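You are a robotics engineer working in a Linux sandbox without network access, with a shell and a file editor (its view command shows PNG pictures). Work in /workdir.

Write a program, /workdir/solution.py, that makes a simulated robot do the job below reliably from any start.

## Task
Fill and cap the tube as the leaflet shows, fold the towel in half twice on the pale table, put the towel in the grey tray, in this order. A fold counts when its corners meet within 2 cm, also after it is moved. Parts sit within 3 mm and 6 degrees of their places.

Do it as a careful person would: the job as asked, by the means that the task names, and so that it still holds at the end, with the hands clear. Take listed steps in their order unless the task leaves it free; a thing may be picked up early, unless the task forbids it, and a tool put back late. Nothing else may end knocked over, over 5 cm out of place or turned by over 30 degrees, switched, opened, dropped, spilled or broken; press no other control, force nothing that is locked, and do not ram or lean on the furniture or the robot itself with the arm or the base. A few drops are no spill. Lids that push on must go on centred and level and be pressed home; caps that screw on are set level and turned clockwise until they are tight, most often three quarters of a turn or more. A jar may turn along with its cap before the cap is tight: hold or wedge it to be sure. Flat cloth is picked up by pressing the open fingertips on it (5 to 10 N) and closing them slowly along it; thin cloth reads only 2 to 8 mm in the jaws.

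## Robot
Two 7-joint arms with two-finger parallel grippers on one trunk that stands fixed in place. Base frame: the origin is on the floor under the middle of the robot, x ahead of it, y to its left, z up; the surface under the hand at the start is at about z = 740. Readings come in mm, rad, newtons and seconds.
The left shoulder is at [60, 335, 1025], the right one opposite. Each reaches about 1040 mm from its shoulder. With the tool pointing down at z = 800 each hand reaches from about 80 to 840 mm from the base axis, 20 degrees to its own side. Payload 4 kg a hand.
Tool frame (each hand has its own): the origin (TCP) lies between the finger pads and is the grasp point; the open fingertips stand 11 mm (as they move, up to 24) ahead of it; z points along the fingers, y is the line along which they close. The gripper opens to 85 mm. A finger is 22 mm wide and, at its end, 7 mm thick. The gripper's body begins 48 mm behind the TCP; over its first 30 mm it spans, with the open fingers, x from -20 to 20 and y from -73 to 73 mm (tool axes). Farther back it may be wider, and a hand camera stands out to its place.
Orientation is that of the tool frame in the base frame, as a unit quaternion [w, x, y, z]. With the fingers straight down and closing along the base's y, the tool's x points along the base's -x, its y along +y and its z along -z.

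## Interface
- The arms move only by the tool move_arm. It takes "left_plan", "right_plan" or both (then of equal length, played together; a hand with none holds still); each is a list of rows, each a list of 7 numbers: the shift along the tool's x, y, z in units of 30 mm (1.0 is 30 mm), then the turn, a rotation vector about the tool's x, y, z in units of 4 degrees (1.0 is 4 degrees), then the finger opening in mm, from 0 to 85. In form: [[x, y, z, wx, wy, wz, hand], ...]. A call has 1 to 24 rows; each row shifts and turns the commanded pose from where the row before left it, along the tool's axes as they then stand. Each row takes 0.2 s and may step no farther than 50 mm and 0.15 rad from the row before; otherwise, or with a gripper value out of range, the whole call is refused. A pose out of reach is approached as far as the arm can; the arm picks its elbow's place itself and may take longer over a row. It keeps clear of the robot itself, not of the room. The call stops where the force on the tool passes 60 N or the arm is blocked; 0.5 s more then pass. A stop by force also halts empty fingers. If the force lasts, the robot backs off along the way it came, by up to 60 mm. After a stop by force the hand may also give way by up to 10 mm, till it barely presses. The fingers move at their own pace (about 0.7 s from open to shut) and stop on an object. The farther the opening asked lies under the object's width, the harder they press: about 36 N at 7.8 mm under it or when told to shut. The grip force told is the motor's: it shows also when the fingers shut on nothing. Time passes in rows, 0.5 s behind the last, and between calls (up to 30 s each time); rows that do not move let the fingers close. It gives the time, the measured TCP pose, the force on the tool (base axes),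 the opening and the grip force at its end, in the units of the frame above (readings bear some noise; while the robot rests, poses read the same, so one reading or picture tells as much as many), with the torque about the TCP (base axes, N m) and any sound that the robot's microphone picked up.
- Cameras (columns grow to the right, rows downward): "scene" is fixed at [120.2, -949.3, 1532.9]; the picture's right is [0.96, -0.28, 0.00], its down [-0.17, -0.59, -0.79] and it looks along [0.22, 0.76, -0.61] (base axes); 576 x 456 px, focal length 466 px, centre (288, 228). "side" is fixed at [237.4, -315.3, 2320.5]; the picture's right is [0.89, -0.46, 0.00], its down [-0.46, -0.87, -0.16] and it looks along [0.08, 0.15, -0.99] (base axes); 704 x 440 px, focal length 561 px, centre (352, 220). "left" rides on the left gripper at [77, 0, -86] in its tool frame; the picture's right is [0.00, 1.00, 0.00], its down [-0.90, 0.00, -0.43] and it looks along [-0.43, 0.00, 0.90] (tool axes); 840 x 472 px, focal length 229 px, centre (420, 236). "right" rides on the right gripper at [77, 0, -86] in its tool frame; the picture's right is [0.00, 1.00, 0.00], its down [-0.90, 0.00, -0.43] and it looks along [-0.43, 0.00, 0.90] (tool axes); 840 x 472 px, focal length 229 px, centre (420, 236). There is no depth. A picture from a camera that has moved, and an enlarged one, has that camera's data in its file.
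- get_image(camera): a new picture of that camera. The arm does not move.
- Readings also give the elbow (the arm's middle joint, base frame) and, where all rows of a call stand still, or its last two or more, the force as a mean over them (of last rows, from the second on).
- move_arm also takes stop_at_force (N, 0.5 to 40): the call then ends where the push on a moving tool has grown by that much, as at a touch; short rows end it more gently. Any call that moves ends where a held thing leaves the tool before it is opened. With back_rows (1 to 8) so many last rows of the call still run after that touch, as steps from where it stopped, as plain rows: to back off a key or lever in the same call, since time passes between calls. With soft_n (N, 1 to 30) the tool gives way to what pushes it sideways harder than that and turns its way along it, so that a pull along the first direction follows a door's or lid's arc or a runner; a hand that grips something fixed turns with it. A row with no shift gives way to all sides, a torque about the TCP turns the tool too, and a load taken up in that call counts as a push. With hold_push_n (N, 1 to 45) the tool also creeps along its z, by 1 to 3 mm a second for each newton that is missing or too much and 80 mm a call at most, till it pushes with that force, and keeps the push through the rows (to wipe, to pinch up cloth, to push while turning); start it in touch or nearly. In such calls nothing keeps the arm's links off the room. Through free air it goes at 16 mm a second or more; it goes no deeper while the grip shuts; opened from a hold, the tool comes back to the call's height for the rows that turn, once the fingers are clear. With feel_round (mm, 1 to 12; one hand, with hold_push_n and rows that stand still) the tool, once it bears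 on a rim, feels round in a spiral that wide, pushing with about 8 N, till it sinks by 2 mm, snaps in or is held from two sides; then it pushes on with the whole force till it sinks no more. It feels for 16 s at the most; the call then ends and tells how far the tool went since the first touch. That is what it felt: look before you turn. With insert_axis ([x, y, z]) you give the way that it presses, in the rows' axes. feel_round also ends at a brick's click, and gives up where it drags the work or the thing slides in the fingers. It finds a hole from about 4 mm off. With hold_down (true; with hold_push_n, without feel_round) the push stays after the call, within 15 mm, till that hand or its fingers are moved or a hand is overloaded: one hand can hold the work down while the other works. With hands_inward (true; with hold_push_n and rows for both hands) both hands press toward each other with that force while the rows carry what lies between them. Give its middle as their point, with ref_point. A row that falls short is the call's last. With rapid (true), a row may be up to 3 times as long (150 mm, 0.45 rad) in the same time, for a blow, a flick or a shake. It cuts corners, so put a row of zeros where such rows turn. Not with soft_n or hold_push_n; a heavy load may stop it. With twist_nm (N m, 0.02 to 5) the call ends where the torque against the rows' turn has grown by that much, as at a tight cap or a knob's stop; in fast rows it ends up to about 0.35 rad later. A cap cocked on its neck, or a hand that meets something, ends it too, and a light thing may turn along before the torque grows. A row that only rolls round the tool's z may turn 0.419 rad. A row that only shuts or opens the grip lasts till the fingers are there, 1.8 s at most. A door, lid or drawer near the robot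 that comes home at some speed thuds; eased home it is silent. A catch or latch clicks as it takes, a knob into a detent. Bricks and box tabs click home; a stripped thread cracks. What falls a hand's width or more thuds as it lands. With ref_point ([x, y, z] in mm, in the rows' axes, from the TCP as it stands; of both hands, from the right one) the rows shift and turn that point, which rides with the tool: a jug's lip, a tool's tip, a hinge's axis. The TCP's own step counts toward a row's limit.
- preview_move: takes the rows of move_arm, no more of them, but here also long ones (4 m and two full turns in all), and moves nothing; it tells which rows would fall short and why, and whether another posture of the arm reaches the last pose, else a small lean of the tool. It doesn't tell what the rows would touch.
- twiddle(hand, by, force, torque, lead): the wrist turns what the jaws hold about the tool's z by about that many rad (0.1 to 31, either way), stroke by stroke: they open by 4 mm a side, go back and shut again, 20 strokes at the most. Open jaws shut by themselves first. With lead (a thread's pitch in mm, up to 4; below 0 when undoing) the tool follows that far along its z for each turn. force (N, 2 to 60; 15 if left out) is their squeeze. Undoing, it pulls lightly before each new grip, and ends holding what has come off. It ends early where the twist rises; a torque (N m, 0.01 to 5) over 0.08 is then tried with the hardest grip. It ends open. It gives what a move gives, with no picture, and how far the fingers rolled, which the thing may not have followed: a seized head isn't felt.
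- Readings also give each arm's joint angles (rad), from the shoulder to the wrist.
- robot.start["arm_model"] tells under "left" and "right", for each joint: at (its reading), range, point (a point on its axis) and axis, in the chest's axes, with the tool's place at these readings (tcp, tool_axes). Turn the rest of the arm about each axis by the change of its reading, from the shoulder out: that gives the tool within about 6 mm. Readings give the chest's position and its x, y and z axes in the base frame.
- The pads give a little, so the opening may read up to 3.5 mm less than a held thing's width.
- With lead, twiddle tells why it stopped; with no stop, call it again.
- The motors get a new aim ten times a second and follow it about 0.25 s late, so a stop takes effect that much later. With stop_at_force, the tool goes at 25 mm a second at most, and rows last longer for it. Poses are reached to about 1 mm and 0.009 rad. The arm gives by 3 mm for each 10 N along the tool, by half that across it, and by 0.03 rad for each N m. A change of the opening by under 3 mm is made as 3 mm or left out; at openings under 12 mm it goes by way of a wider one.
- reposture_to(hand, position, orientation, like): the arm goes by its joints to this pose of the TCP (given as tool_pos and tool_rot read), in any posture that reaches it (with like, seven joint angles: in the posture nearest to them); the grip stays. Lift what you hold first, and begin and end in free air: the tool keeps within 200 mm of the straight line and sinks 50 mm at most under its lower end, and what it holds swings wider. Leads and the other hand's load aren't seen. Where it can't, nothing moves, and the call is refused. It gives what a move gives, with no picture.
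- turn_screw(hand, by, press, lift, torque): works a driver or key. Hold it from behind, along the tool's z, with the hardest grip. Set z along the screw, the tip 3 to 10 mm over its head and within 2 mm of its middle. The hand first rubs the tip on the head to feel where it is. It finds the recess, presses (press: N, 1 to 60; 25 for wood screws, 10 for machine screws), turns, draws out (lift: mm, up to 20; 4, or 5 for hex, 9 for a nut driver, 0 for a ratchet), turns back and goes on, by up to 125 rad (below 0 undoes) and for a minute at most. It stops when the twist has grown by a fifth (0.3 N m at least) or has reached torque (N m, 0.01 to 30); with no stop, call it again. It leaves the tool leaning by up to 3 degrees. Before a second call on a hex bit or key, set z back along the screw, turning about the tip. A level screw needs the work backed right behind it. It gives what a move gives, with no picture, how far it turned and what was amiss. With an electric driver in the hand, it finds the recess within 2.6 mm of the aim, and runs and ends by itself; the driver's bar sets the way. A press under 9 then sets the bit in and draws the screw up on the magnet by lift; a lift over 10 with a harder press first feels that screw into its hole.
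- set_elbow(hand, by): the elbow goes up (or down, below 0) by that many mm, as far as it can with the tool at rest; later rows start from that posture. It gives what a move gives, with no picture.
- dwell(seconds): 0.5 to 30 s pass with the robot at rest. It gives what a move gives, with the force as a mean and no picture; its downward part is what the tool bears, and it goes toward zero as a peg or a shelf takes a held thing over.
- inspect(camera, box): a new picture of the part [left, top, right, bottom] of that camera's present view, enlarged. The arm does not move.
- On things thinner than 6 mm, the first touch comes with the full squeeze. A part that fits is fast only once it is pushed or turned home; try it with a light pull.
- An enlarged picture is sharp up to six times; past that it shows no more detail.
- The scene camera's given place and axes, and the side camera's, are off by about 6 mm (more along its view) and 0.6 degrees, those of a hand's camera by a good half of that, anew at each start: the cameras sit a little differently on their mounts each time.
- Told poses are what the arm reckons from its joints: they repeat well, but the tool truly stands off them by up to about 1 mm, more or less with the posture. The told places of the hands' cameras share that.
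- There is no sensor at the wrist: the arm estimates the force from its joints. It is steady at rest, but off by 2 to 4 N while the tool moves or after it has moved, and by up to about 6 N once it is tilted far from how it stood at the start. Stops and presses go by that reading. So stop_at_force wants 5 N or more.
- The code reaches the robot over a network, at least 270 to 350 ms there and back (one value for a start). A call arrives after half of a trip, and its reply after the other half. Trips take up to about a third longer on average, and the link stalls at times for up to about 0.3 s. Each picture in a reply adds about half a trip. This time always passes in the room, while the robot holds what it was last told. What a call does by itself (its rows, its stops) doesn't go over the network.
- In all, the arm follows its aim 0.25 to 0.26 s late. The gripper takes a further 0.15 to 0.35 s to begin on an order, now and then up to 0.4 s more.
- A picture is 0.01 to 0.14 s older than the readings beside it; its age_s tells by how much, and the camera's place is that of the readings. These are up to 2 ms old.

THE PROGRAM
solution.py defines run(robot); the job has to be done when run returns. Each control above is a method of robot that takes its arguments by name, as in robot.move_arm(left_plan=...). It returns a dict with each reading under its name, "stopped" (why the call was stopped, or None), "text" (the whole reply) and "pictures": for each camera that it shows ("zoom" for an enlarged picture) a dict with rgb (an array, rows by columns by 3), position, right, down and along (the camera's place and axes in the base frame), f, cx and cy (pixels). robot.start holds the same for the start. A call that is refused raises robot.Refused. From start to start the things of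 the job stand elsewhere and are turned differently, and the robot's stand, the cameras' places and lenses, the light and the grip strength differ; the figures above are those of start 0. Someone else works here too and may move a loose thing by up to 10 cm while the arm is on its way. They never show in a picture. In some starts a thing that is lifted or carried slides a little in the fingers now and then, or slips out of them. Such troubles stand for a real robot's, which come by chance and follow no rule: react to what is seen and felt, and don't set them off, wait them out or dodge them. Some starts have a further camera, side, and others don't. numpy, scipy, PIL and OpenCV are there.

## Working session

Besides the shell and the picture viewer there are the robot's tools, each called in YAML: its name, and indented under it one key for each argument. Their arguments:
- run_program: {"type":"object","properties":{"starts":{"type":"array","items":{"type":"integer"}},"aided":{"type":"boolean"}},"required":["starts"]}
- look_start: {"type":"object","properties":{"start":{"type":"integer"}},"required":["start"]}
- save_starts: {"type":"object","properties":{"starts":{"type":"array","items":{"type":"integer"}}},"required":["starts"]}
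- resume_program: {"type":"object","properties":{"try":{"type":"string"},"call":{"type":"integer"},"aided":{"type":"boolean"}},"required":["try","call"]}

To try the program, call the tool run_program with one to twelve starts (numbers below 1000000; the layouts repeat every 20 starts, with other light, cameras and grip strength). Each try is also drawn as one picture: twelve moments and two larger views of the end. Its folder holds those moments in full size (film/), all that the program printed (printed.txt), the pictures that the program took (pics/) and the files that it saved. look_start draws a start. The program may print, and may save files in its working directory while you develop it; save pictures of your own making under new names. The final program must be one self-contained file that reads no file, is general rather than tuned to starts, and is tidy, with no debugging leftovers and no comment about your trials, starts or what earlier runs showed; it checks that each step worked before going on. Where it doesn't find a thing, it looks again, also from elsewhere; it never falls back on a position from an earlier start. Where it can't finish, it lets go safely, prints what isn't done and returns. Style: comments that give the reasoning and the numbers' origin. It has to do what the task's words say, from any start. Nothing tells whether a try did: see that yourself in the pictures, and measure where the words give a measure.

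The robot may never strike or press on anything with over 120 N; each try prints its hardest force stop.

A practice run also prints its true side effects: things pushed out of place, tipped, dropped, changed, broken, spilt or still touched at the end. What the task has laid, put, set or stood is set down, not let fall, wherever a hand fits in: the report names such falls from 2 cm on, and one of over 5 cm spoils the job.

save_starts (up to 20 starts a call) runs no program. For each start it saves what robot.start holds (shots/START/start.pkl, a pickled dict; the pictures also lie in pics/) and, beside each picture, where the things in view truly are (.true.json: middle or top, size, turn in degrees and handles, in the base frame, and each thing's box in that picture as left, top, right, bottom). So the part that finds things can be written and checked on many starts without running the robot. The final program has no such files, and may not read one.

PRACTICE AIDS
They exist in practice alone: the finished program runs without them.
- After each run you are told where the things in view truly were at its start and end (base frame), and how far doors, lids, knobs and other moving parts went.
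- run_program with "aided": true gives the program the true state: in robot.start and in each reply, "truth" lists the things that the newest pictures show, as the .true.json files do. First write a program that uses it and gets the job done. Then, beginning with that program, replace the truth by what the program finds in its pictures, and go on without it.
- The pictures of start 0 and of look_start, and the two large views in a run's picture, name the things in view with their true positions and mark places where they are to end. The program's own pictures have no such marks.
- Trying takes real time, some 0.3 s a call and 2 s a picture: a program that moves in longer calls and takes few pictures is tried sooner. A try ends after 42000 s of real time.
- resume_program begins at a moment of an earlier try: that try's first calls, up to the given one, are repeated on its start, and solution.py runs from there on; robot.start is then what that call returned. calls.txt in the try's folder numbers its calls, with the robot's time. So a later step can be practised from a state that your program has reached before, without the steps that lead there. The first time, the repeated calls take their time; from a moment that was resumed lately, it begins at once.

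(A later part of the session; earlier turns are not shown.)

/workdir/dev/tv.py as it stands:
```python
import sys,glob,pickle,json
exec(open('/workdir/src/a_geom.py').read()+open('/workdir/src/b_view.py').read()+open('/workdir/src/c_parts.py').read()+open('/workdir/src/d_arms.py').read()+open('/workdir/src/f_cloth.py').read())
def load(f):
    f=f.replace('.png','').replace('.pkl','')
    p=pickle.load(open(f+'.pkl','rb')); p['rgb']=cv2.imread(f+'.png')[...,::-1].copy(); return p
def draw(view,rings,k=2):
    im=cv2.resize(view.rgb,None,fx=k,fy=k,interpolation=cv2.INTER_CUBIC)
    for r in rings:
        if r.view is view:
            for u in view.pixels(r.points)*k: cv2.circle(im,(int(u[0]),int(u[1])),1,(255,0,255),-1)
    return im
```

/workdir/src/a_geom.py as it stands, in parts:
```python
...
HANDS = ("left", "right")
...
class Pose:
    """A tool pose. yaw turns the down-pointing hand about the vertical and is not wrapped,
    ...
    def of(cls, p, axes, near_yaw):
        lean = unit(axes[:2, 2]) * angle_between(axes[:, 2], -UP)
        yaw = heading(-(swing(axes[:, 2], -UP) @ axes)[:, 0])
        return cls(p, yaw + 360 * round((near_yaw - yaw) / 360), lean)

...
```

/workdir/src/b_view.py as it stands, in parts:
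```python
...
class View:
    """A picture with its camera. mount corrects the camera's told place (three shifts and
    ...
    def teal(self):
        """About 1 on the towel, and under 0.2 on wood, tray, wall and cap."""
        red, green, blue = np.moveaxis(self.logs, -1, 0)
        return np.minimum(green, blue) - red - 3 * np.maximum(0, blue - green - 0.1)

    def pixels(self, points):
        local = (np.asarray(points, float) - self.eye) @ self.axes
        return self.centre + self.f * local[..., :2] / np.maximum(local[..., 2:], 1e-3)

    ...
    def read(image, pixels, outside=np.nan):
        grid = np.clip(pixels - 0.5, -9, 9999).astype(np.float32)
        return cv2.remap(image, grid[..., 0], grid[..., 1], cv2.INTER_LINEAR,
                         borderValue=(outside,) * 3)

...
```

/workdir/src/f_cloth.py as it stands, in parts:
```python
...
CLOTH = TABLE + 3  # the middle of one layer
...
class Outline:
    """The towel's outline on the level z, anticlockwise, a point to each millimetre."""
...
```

View /tmp/m.png

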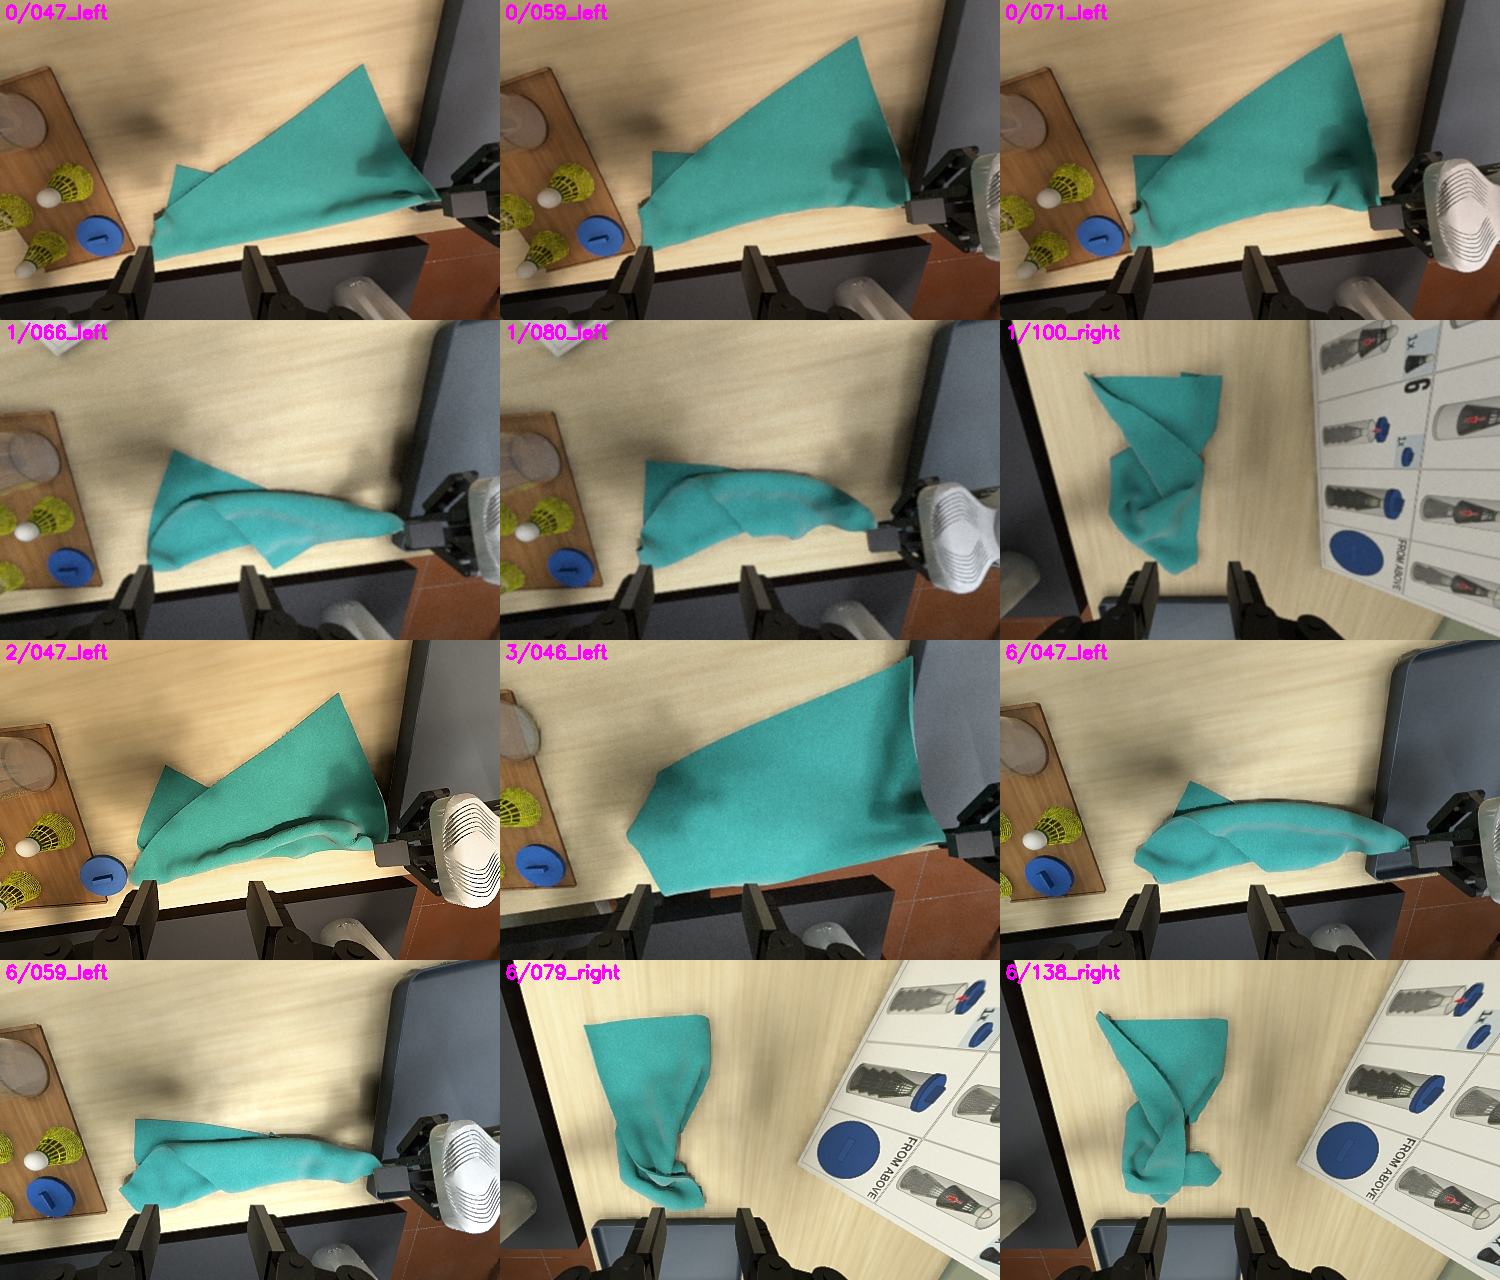

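```bash
cd /workdir && cat > dev/calls.py <<'E'
import pickle,sys,numpy as np
exec(open('/workdir/src/a_geom.py').read())
L=pickle.load(open(f'runs/{sys.argv[1]}/log.pkl','rb'))
for i in range(int(sys.argv[2])-1,min(int(sys.argv[3]),len(L))):
    n,kw,r=L[i]
    if 'left_tool_pos' not in r: continue
    o=f'{i+1} {n[:4]} '+','.join(k[0]+str(len(v)) for k,v in kw.items() if k.endswith('plan'))
    for h in HANDS:
        w,x,y,z=r[h+'_tool_rot']; p=Pose.of(r[h+'_tool_pos'],Rotation.from_quat([x,y,z,w]).as_matrix(),150 if h=='left' else -150)
        o+=' | %s y%d l%s e%s w%.0f'%(p.p.astype(int),p.yaw,p.lean.astype(int),np.array(r[h+'_elbow']).astype(int),r[h+'_grip_width'])
    print(' '.join(o.split()),(r['stopped'] or '')[:50])
E
python dev/calls.py 018_start3 108 123; python dev/calls.py 018_start14 44 67;  python dev/calls.py 018_start2 101 106; grep -h '@hang' runs/017_start{8,4,7,12,2}/log.txt | head -0; for s in 2 4 7 8 12; do echo == $s; grep -E '@hang|@tail' runs/017_start$s/log.txt | head -6 | cut -c1-130; done
```

```text
108 move l1,r1 | [290 -19 888] y90 l[0 0] e[ 206 205 1400] w60 | [ 299 -387 806] y-90 l[-24 0] e[ 286 -425 1366] w60 
109 move l4,r4 | [289 -18 949] y90 l[0 0] e[ 183 233 1414] w60 | [ 300 -387 949] y-90 l[-24 0] e[ 181 -394 1423] w60 
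110 move l10 | [ 400 258 1070] y90 l[0 0] e[ 99 332 1444] w60 | [ 300 -387 949] y-90 l[-24 0] e[ 182 -394 1423] w60 
111 move r8 | [ 400 258 1070] y90 l[0 0] e[ 99 332 1444] w60 | [ 444 -178 1060] y-89 l[0 0] e[ 178 -337 1427] w60 
113 move r11 | [ 400 258 1070] y90 l[0 0] e[ 99 332 1444] w60 | [284 3 860] y-66 l[0 0] e[ 246 -220 1386] w70 
115 move r5 | [ 400 258 1070] y90 l[0 0] e[ 99 332 1444] w60 | [293 0 760] y-54 l[0 0] e[ 294 -168 1335] w71 
116 move r6 | [ 400 258 1070] y90 l[0 0] e[ 99 332 1444] w60 | [292 0 767] y-53 l[0 0] e[ 290 -172 1339] w8 
117 move r2 | [ 400 258 1070] y90 l[0 0] e[ 99 332 1444] w60 | [293 0 800] y-53 l[0 0] e[ 282 -194 1356] w8 
118 move r18 | [ 400 258 1070] y90 l[0 0] e[ 99 332 1444] w60 | [ 386 -49 1309] y-80 l[19 19] e[ 69 -336 1445] w8 
119 dwel | [ 400 258 1070] y90 l[0 0] e[ 99 332 1444] w60 | [ 386 -50 1309] y-80 l[19 19] e[ 68 -336 1446] w8 
120 move r14 | [ 400 258 1070] y90 l[0 0] e[ 99 332 1444] w60 | [ 385 -427 1017] y-80 l[0 0] e[ 102 -351 1442] w8 
121 move l12 | [ 403 -118 1028] y169 l[0 0] e[ 198 118 1361] w60 | [ 385 -426 1018] y-79 l[0 0] e[ 102 -351 1442] w8 
123 move l8 | [ 324 -285 939] y142 l[ 5 -10] e[ 168 48 1318] w70 | [ 383 -432 994] y-79 l[ 1 -6] e[ 97 -347 1444] w8 stopped in row 8 (right hand): the force on the to
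44 move r2 | [ 400 259 1068] y90 l[0 0] e[ 105 337 1442] w85 | [ 569 -233 800] y-8 l[0 0] e[ 376 -402 1292] w8 
45 move r20 | [ 400 259 1068] y90 l[0 0] e[ 105 337 1442] w85 | [ 338 7 1308] y-79 l[19 19] e[ 91 -338 1444] w8 
46 dwel | [ 400 259 1068] y90 l[0 0] e[ 103 337 1442] w85 | [ 338 7 1308] y-79 l[19 19] e[ 92 -337 1444] w8 
47 move r14 | [ 400 259 1068] y90 l[0 0] e[ 103 337 1442] w85 | [ 337 -371 1019] y-80 l[0 0] e[ 47 -329 1445] w8 
48 move l12 | [ 357 -62 1029] y169 l[0 0] e[ 167 180 1403] w85 | [ 337 -371 1018] y-80 l[0 0] e[ 49 -331 1445] w8 
50 move l20 | [337 -77 860] y50 l[0 0] e[ 246 156 1359] w70 | [ 337 -371 1018] y-80 l[0 0] e[ 49 -331 1445] w8 
52 move l1,r1 | [336 -77 860] y50 l[0 0] e[ 246 157 1359] w60 | [ 337 -371 1018] y-80 l[0 0] e[ 48 -329 1445] w60 
53 move l2,r2 | [337 -77 949] y50 l[0 0] e[ 222 187 1385] w60 | [ 337 -371 1019] y-80 l[0 0] e[ 48 -329 1445] w60 
54 move l11 | [ 401 259 1071] y90 l[0 0] e[ 102 330 1443] w60 | [ 337 -371 1019] y-80 l[0 0] e[ 48 -329 1445] w60 
55 move r7 | [ 400 259 1071] y89 l[0 0] e[ 100 330 1443] w60 | [ 398 -121 1059] y-90 l[0 0] e[ 177 -330 1429] w60 
57 move r12 | [ 400 259 1071] y89 l[0 0] e[ 100 330 1443] w60 | [298 -82 859] y-39 l[0 0] e[ 240 -287 1403] w70 
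59 move r5 | [ 400 259 1071] y89 l[0 0] e[ 100 330 1443] w60 | [313 -87 761] y-51 l[0 0] e[ 293 -218 1356] w71 
60 move r6 | [ 400 259 1071] y89 l[0 0] e[ 100 330 1443] w60 | [312 -87 770] y-51 l[0 0] e[ 288 -225 1361] w6 
61 move r2 | [ 400 259 1071] y89 l[0 0] e[ 100 330 1443] w60 | [311 -87 802] y-51 l[0 0] e[ 272 -250 1378] w6 
62 move r17 | [ 400 259 1071] y89 l[0 0] e[ 102 329 1444] w60 | [ 341 8 1310] y-80 l[19 19] e[ 87 -333 1445] w6 
63 dwel | [ 400 259 1071] y89 l[0 0] e[ 102 329 1444] w60 | [ 341 7 1310] y-80 l[19 19] e[ 87 -333 1445] w6 
64 move r14 | [ 400 259 1071] y89 l[0 0] e[ 102 329 1444] w60 | [ 337 -370 1018] y-80 l[0 0] e[ 46 -332 1445] w6 
65 move l12 | [ 359 -63 1029] y170 l[0 0] e[ 159 171 1401] w60 | [ 337 -371 1018] y-80 l[0 0] e[ 46 -332 1445] w6 
67 move l15 | [ 305 -252 953] y93 l[ -3 -11] e[ 216 93 1335] w70 | [ 321 -378 995] y-77 l[ 2 -3] e[ 30 -327 1445] w6 stopped in row 15 (right hand): the force on the t
101 move l11 | [ 189 -284 860] y169 l[0 0] e[ 142 6 1280] w70 | [ 297 -439 803] y-90 l[-24 0] e[ 286 -425 1366] w4 
103 move l5 | [ 194 -278 760] y174 l[0 0] e[ 149 -18 1241] w70 | [ 297 -439 803] y-90 l[-24 0] e[ 286 -425 1366] w4 
104 move l6 | [ 194 -279 768] y174 l[0 0] e[ 150 -16 1247] w9 | [ 297 -439 803] y-90 l[-24 0] e[ 286 -425 1366] w4 
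105 move l2 | [ 194 -278 799] y174 l[0 0] e[ 148 -6 1262] w9 | [ 297 -439 803] y-90 l[-24 0] e[ 286 -425 1366] w4 
106 move l18,r18 | [ 415 -11 1010] y89 l[ 0 -3] e[ 237 254 1398] w9 | [ 427 -319 1010] y-93 l[ 0 11] e[ 136 -366 1437] w5 stopped in row 15 (right hand): the arm was blocke
== 2
#31 t74 @hang | 442,-59,167 371,51,68 331,47,358 383,-25,572
#34 t83 @tail -70 <324,-108 a67 r84/184> | 429,-261,3 323,-100,0 373,-355,53 383,-453,283
#37 t95 @hang | 324,-85,179 474,24,66 428,-73,350 370,-18,570
#40 t103 @tail -160 <499,-156 a70 r8/8> | 323,-266,0 502,-159,0 398,-512,51 375,-447,283
#43 t115 @hang | 294,5,156 447,-92,50 440,48,347 379,-9,576
#46 t124 @tail -250 <500,-191 a89 r69/98 C> | 297,-213,0 434,-183,3 311,-386,64 377,-437,286
== 4
#32 t72 @hang | 284,59,136 456,38,57 353,-37,363 405,-16,548
#35 t81 @tail -70 <433,-132 a60 r59/8> | 286,-174,0 464,-145,5 387,-462,59 400,-455,261
#38 t92 @hang | 378,36,117 469,6,57 386,-50,375 367,-5,543
#41 t101 @tail -160 <448,-139 a56 r59/113> | 399,-139,12 470,-149,1 381,-467,63 359,-443,261
#44 t113 @hang | 483,-4,123 322,-35,48 396,79,369 375,29,559
#47 t122 @tail -250 <309,-124 a83 r655/187 C> | 484,-172,2 323,-195,0 442,-348,71 371,-405,263
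== 7
#33 t80 @hang | 412,-34,144 349,29,45 402,32,339 383,67,559
#36 t89 @tail -250 <311,-92 a83 r101/64 C> | 447,-200,0 310,-95,2 459,-348,63 376,-367,264
#40 t104 @hang | 346,163,154 450,49,58 351,42,350 398,23,548
#43 t113 @tail -70 <438,-101 a74 r64/8> | 278,-154,0 484,-160,1 390,-408,47 395,-413,264
#46 t125 @hang | 470,75,146 440,-4,58 369,15,358 369,39,544
#49 t134 @tail -160 <383,-111 a116 r80/91> | 467,-127,0 424,-119,0 332,-338,61 363,-397,263
== 8
#31 t70 @hang | 308,109,152 438,73,56 394,60,338 390,36,557
#34 t79 @tail -70 <439,-60 a68 r131/8> | 261,-229,0 454,-68,0 422,-305,57 389,-397,272
#37 t90 @hang | 362,111,144 463,103,55 432,61,338 377,47,555
#40 t100 @tail -160 <465,-66 a63 r121/8> | 302,-197,0 491,-69,2 446,-308,57 373,-386,272
#43 t113 @hang | 438,-7,134 332,42,38 379,66,325 382,56,563
#46 t122 @tail -250 <307,-92 a78 r277/126 C> | 435,-189,0 339,-181,0 397,-345,40 381,-374,272
== 12
#34 t75 @hang | 429,-56,160 377,19,63 329,12,360 396,-37,555
#37 t83 @tail -70 <335,-126 a93 r400/81> | 362,-284,0 375,-145,0 363,-348,58 390,-471,270
#40 t95 @hang | 359,-85,177 431,22,75 439,-1,351 370,-26,555
#43 t104 @tail -160 <473,-125 a77 r72/243 C> | 358,-272,0 412,-148,5 475,-400,59 369,-457,272
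#46 t115 @hang | 367,51,164 407,-41,60 444,-75,337 379,-5,570
#49 t124 @tail -250 <348,-198 a106 r63/120 C> | 341,-196,0 404,-199,0 439,-495,50 379,-433,276
```

```bash
cd /workdir && grep -E ' tip |lane' runs/018_start14/log.txt | cut -c1-100; python - <<'E'
import cv2,numpy as np
fs=['14/049_left','14/051_left','14/066_left','3/122_left','7/048_left','7/062_left','17/048_left','8/048_left','18/046_left']
ims=[]
for f in fs:
    s,n=f.split('/'); im=cv2.imread(f'runs/018_start{s}/{n}.png')[0:340,200:720].copy(); cv2.putText(im,f,(5,18),0,0.6,(255,0,255),2); ims.append(im)
cv2.imwrite('/tmp/m.png',np.vstack([np.hstack(ims[i:i+3]) for i in range(0,9,3)]))
E
```

```text
#36 t62 lane 508.5 57.6 [ 592. -110.] [1.  0.2]
#41 t70 tip <597,-255 a66 r81/106>
#51 t99 tip None
#51 t99 @AMISS a tip of the towel could not be taken | 324,-265,0 326,-81,0 356,-236,95 338,-394,258
#58 t112 tip <296,-68 a106 r64/64 C>
```

View /tmp/m.png

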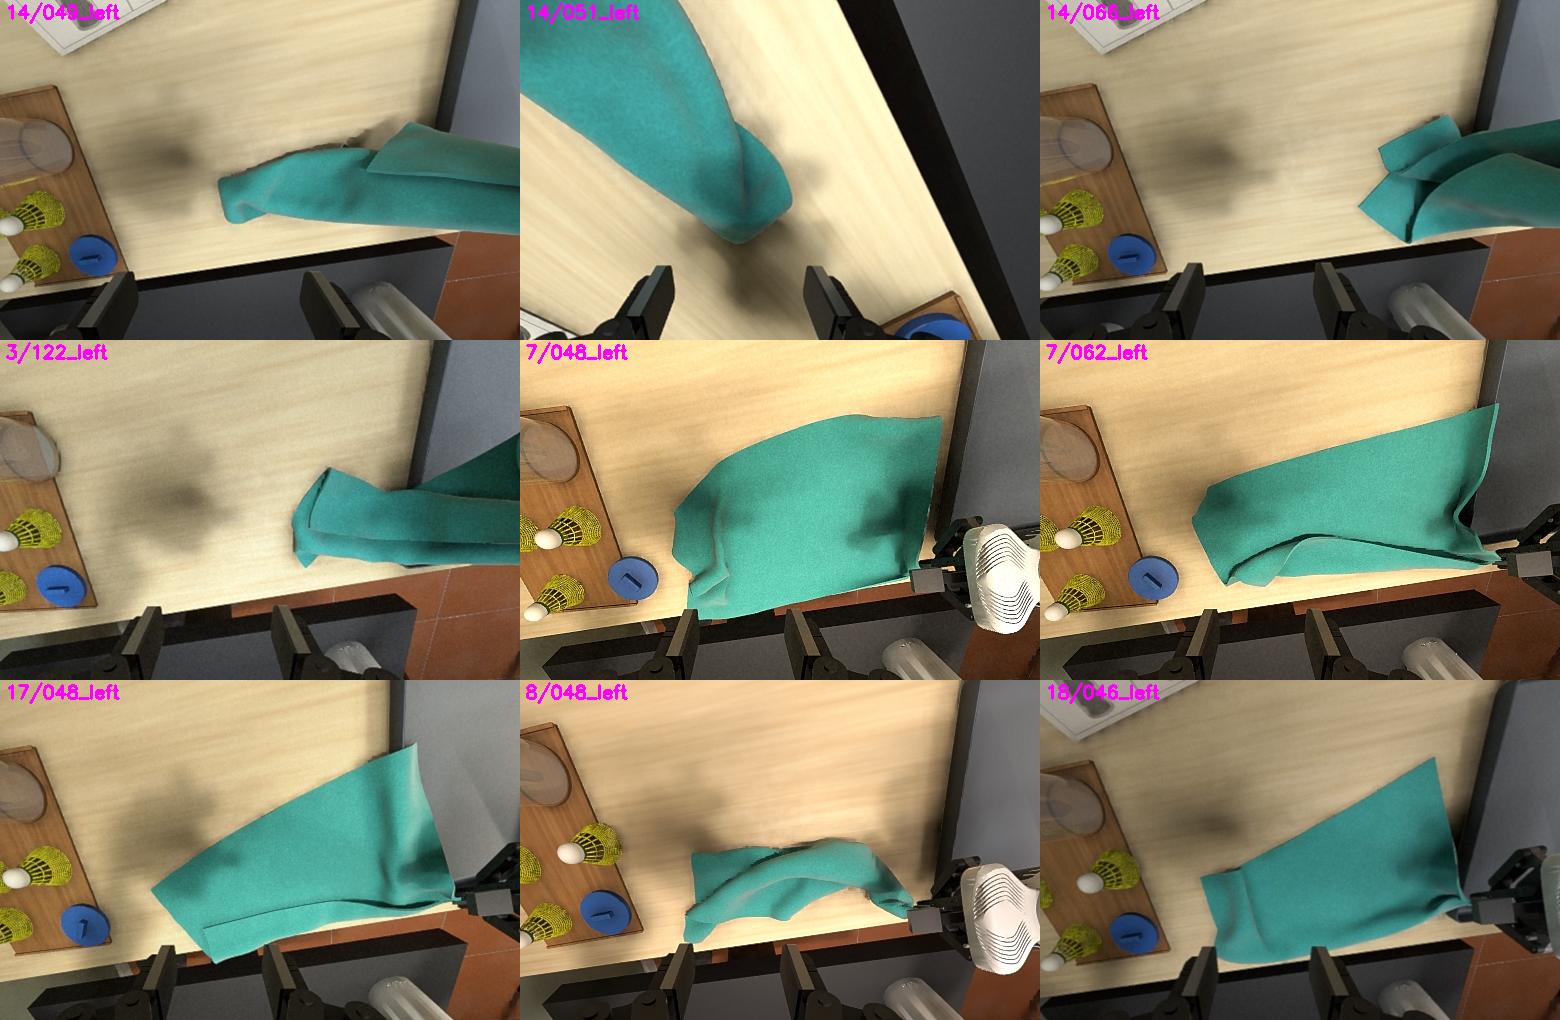

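```bash
cd /workdir && python - <<'E'
exec(open('dev/tv.py').read())
for f in ('049_left','051_left'):
    o=Outline(View(load('runs/018_start14/'+f)),CLOTH+4)
    print([(t.p.round(),int(t.angle)) for t in o.tips],o.area)
E
```

```text
[(array([ 123., -759.]), 61), (array([ 202., -735.]), 12), (array([354., -57.]), 93), (array([278., -63.]), 85)] 74532.0
[(array([ 400., -326.]), 53), (array([291., -60.]), 82), (array([ 272., -220.]), 118)] 21037.0
```

```bash
cd /workdir && python - <<'E'
exec(open('dev/tv.py').read())
v=View(load('runs/018_start14/051_left')); o=Outline(v,CLOTH+4)
im=v.rgb[...,::-1].copy()
for u in v.pixels(np.c_[o.points,np.full(len(o.points),CLOTH+4)])[::2]: cv2.circle(im,(int(u[0]),int(u[1])),1,(255,0,255),-1)
t=np.uint8(np.clip(v.teal*200,0,255))
cv2.imwrite('/tmp/m.png',np.hstack([im[:340,200:640],cv2.cvtColor(t,cv2.COLOR_GRAY2BGR)[:340,200:640]]))
print(v.rgb[200,420],v.rgb[100,300],v.rgb[200,470],v.teal[200,420],v.teal[100,300])
E
```

```text
[43 80 76] [ 64 158 155] [ 64 120 115] 0.50306773 0.8184185
```

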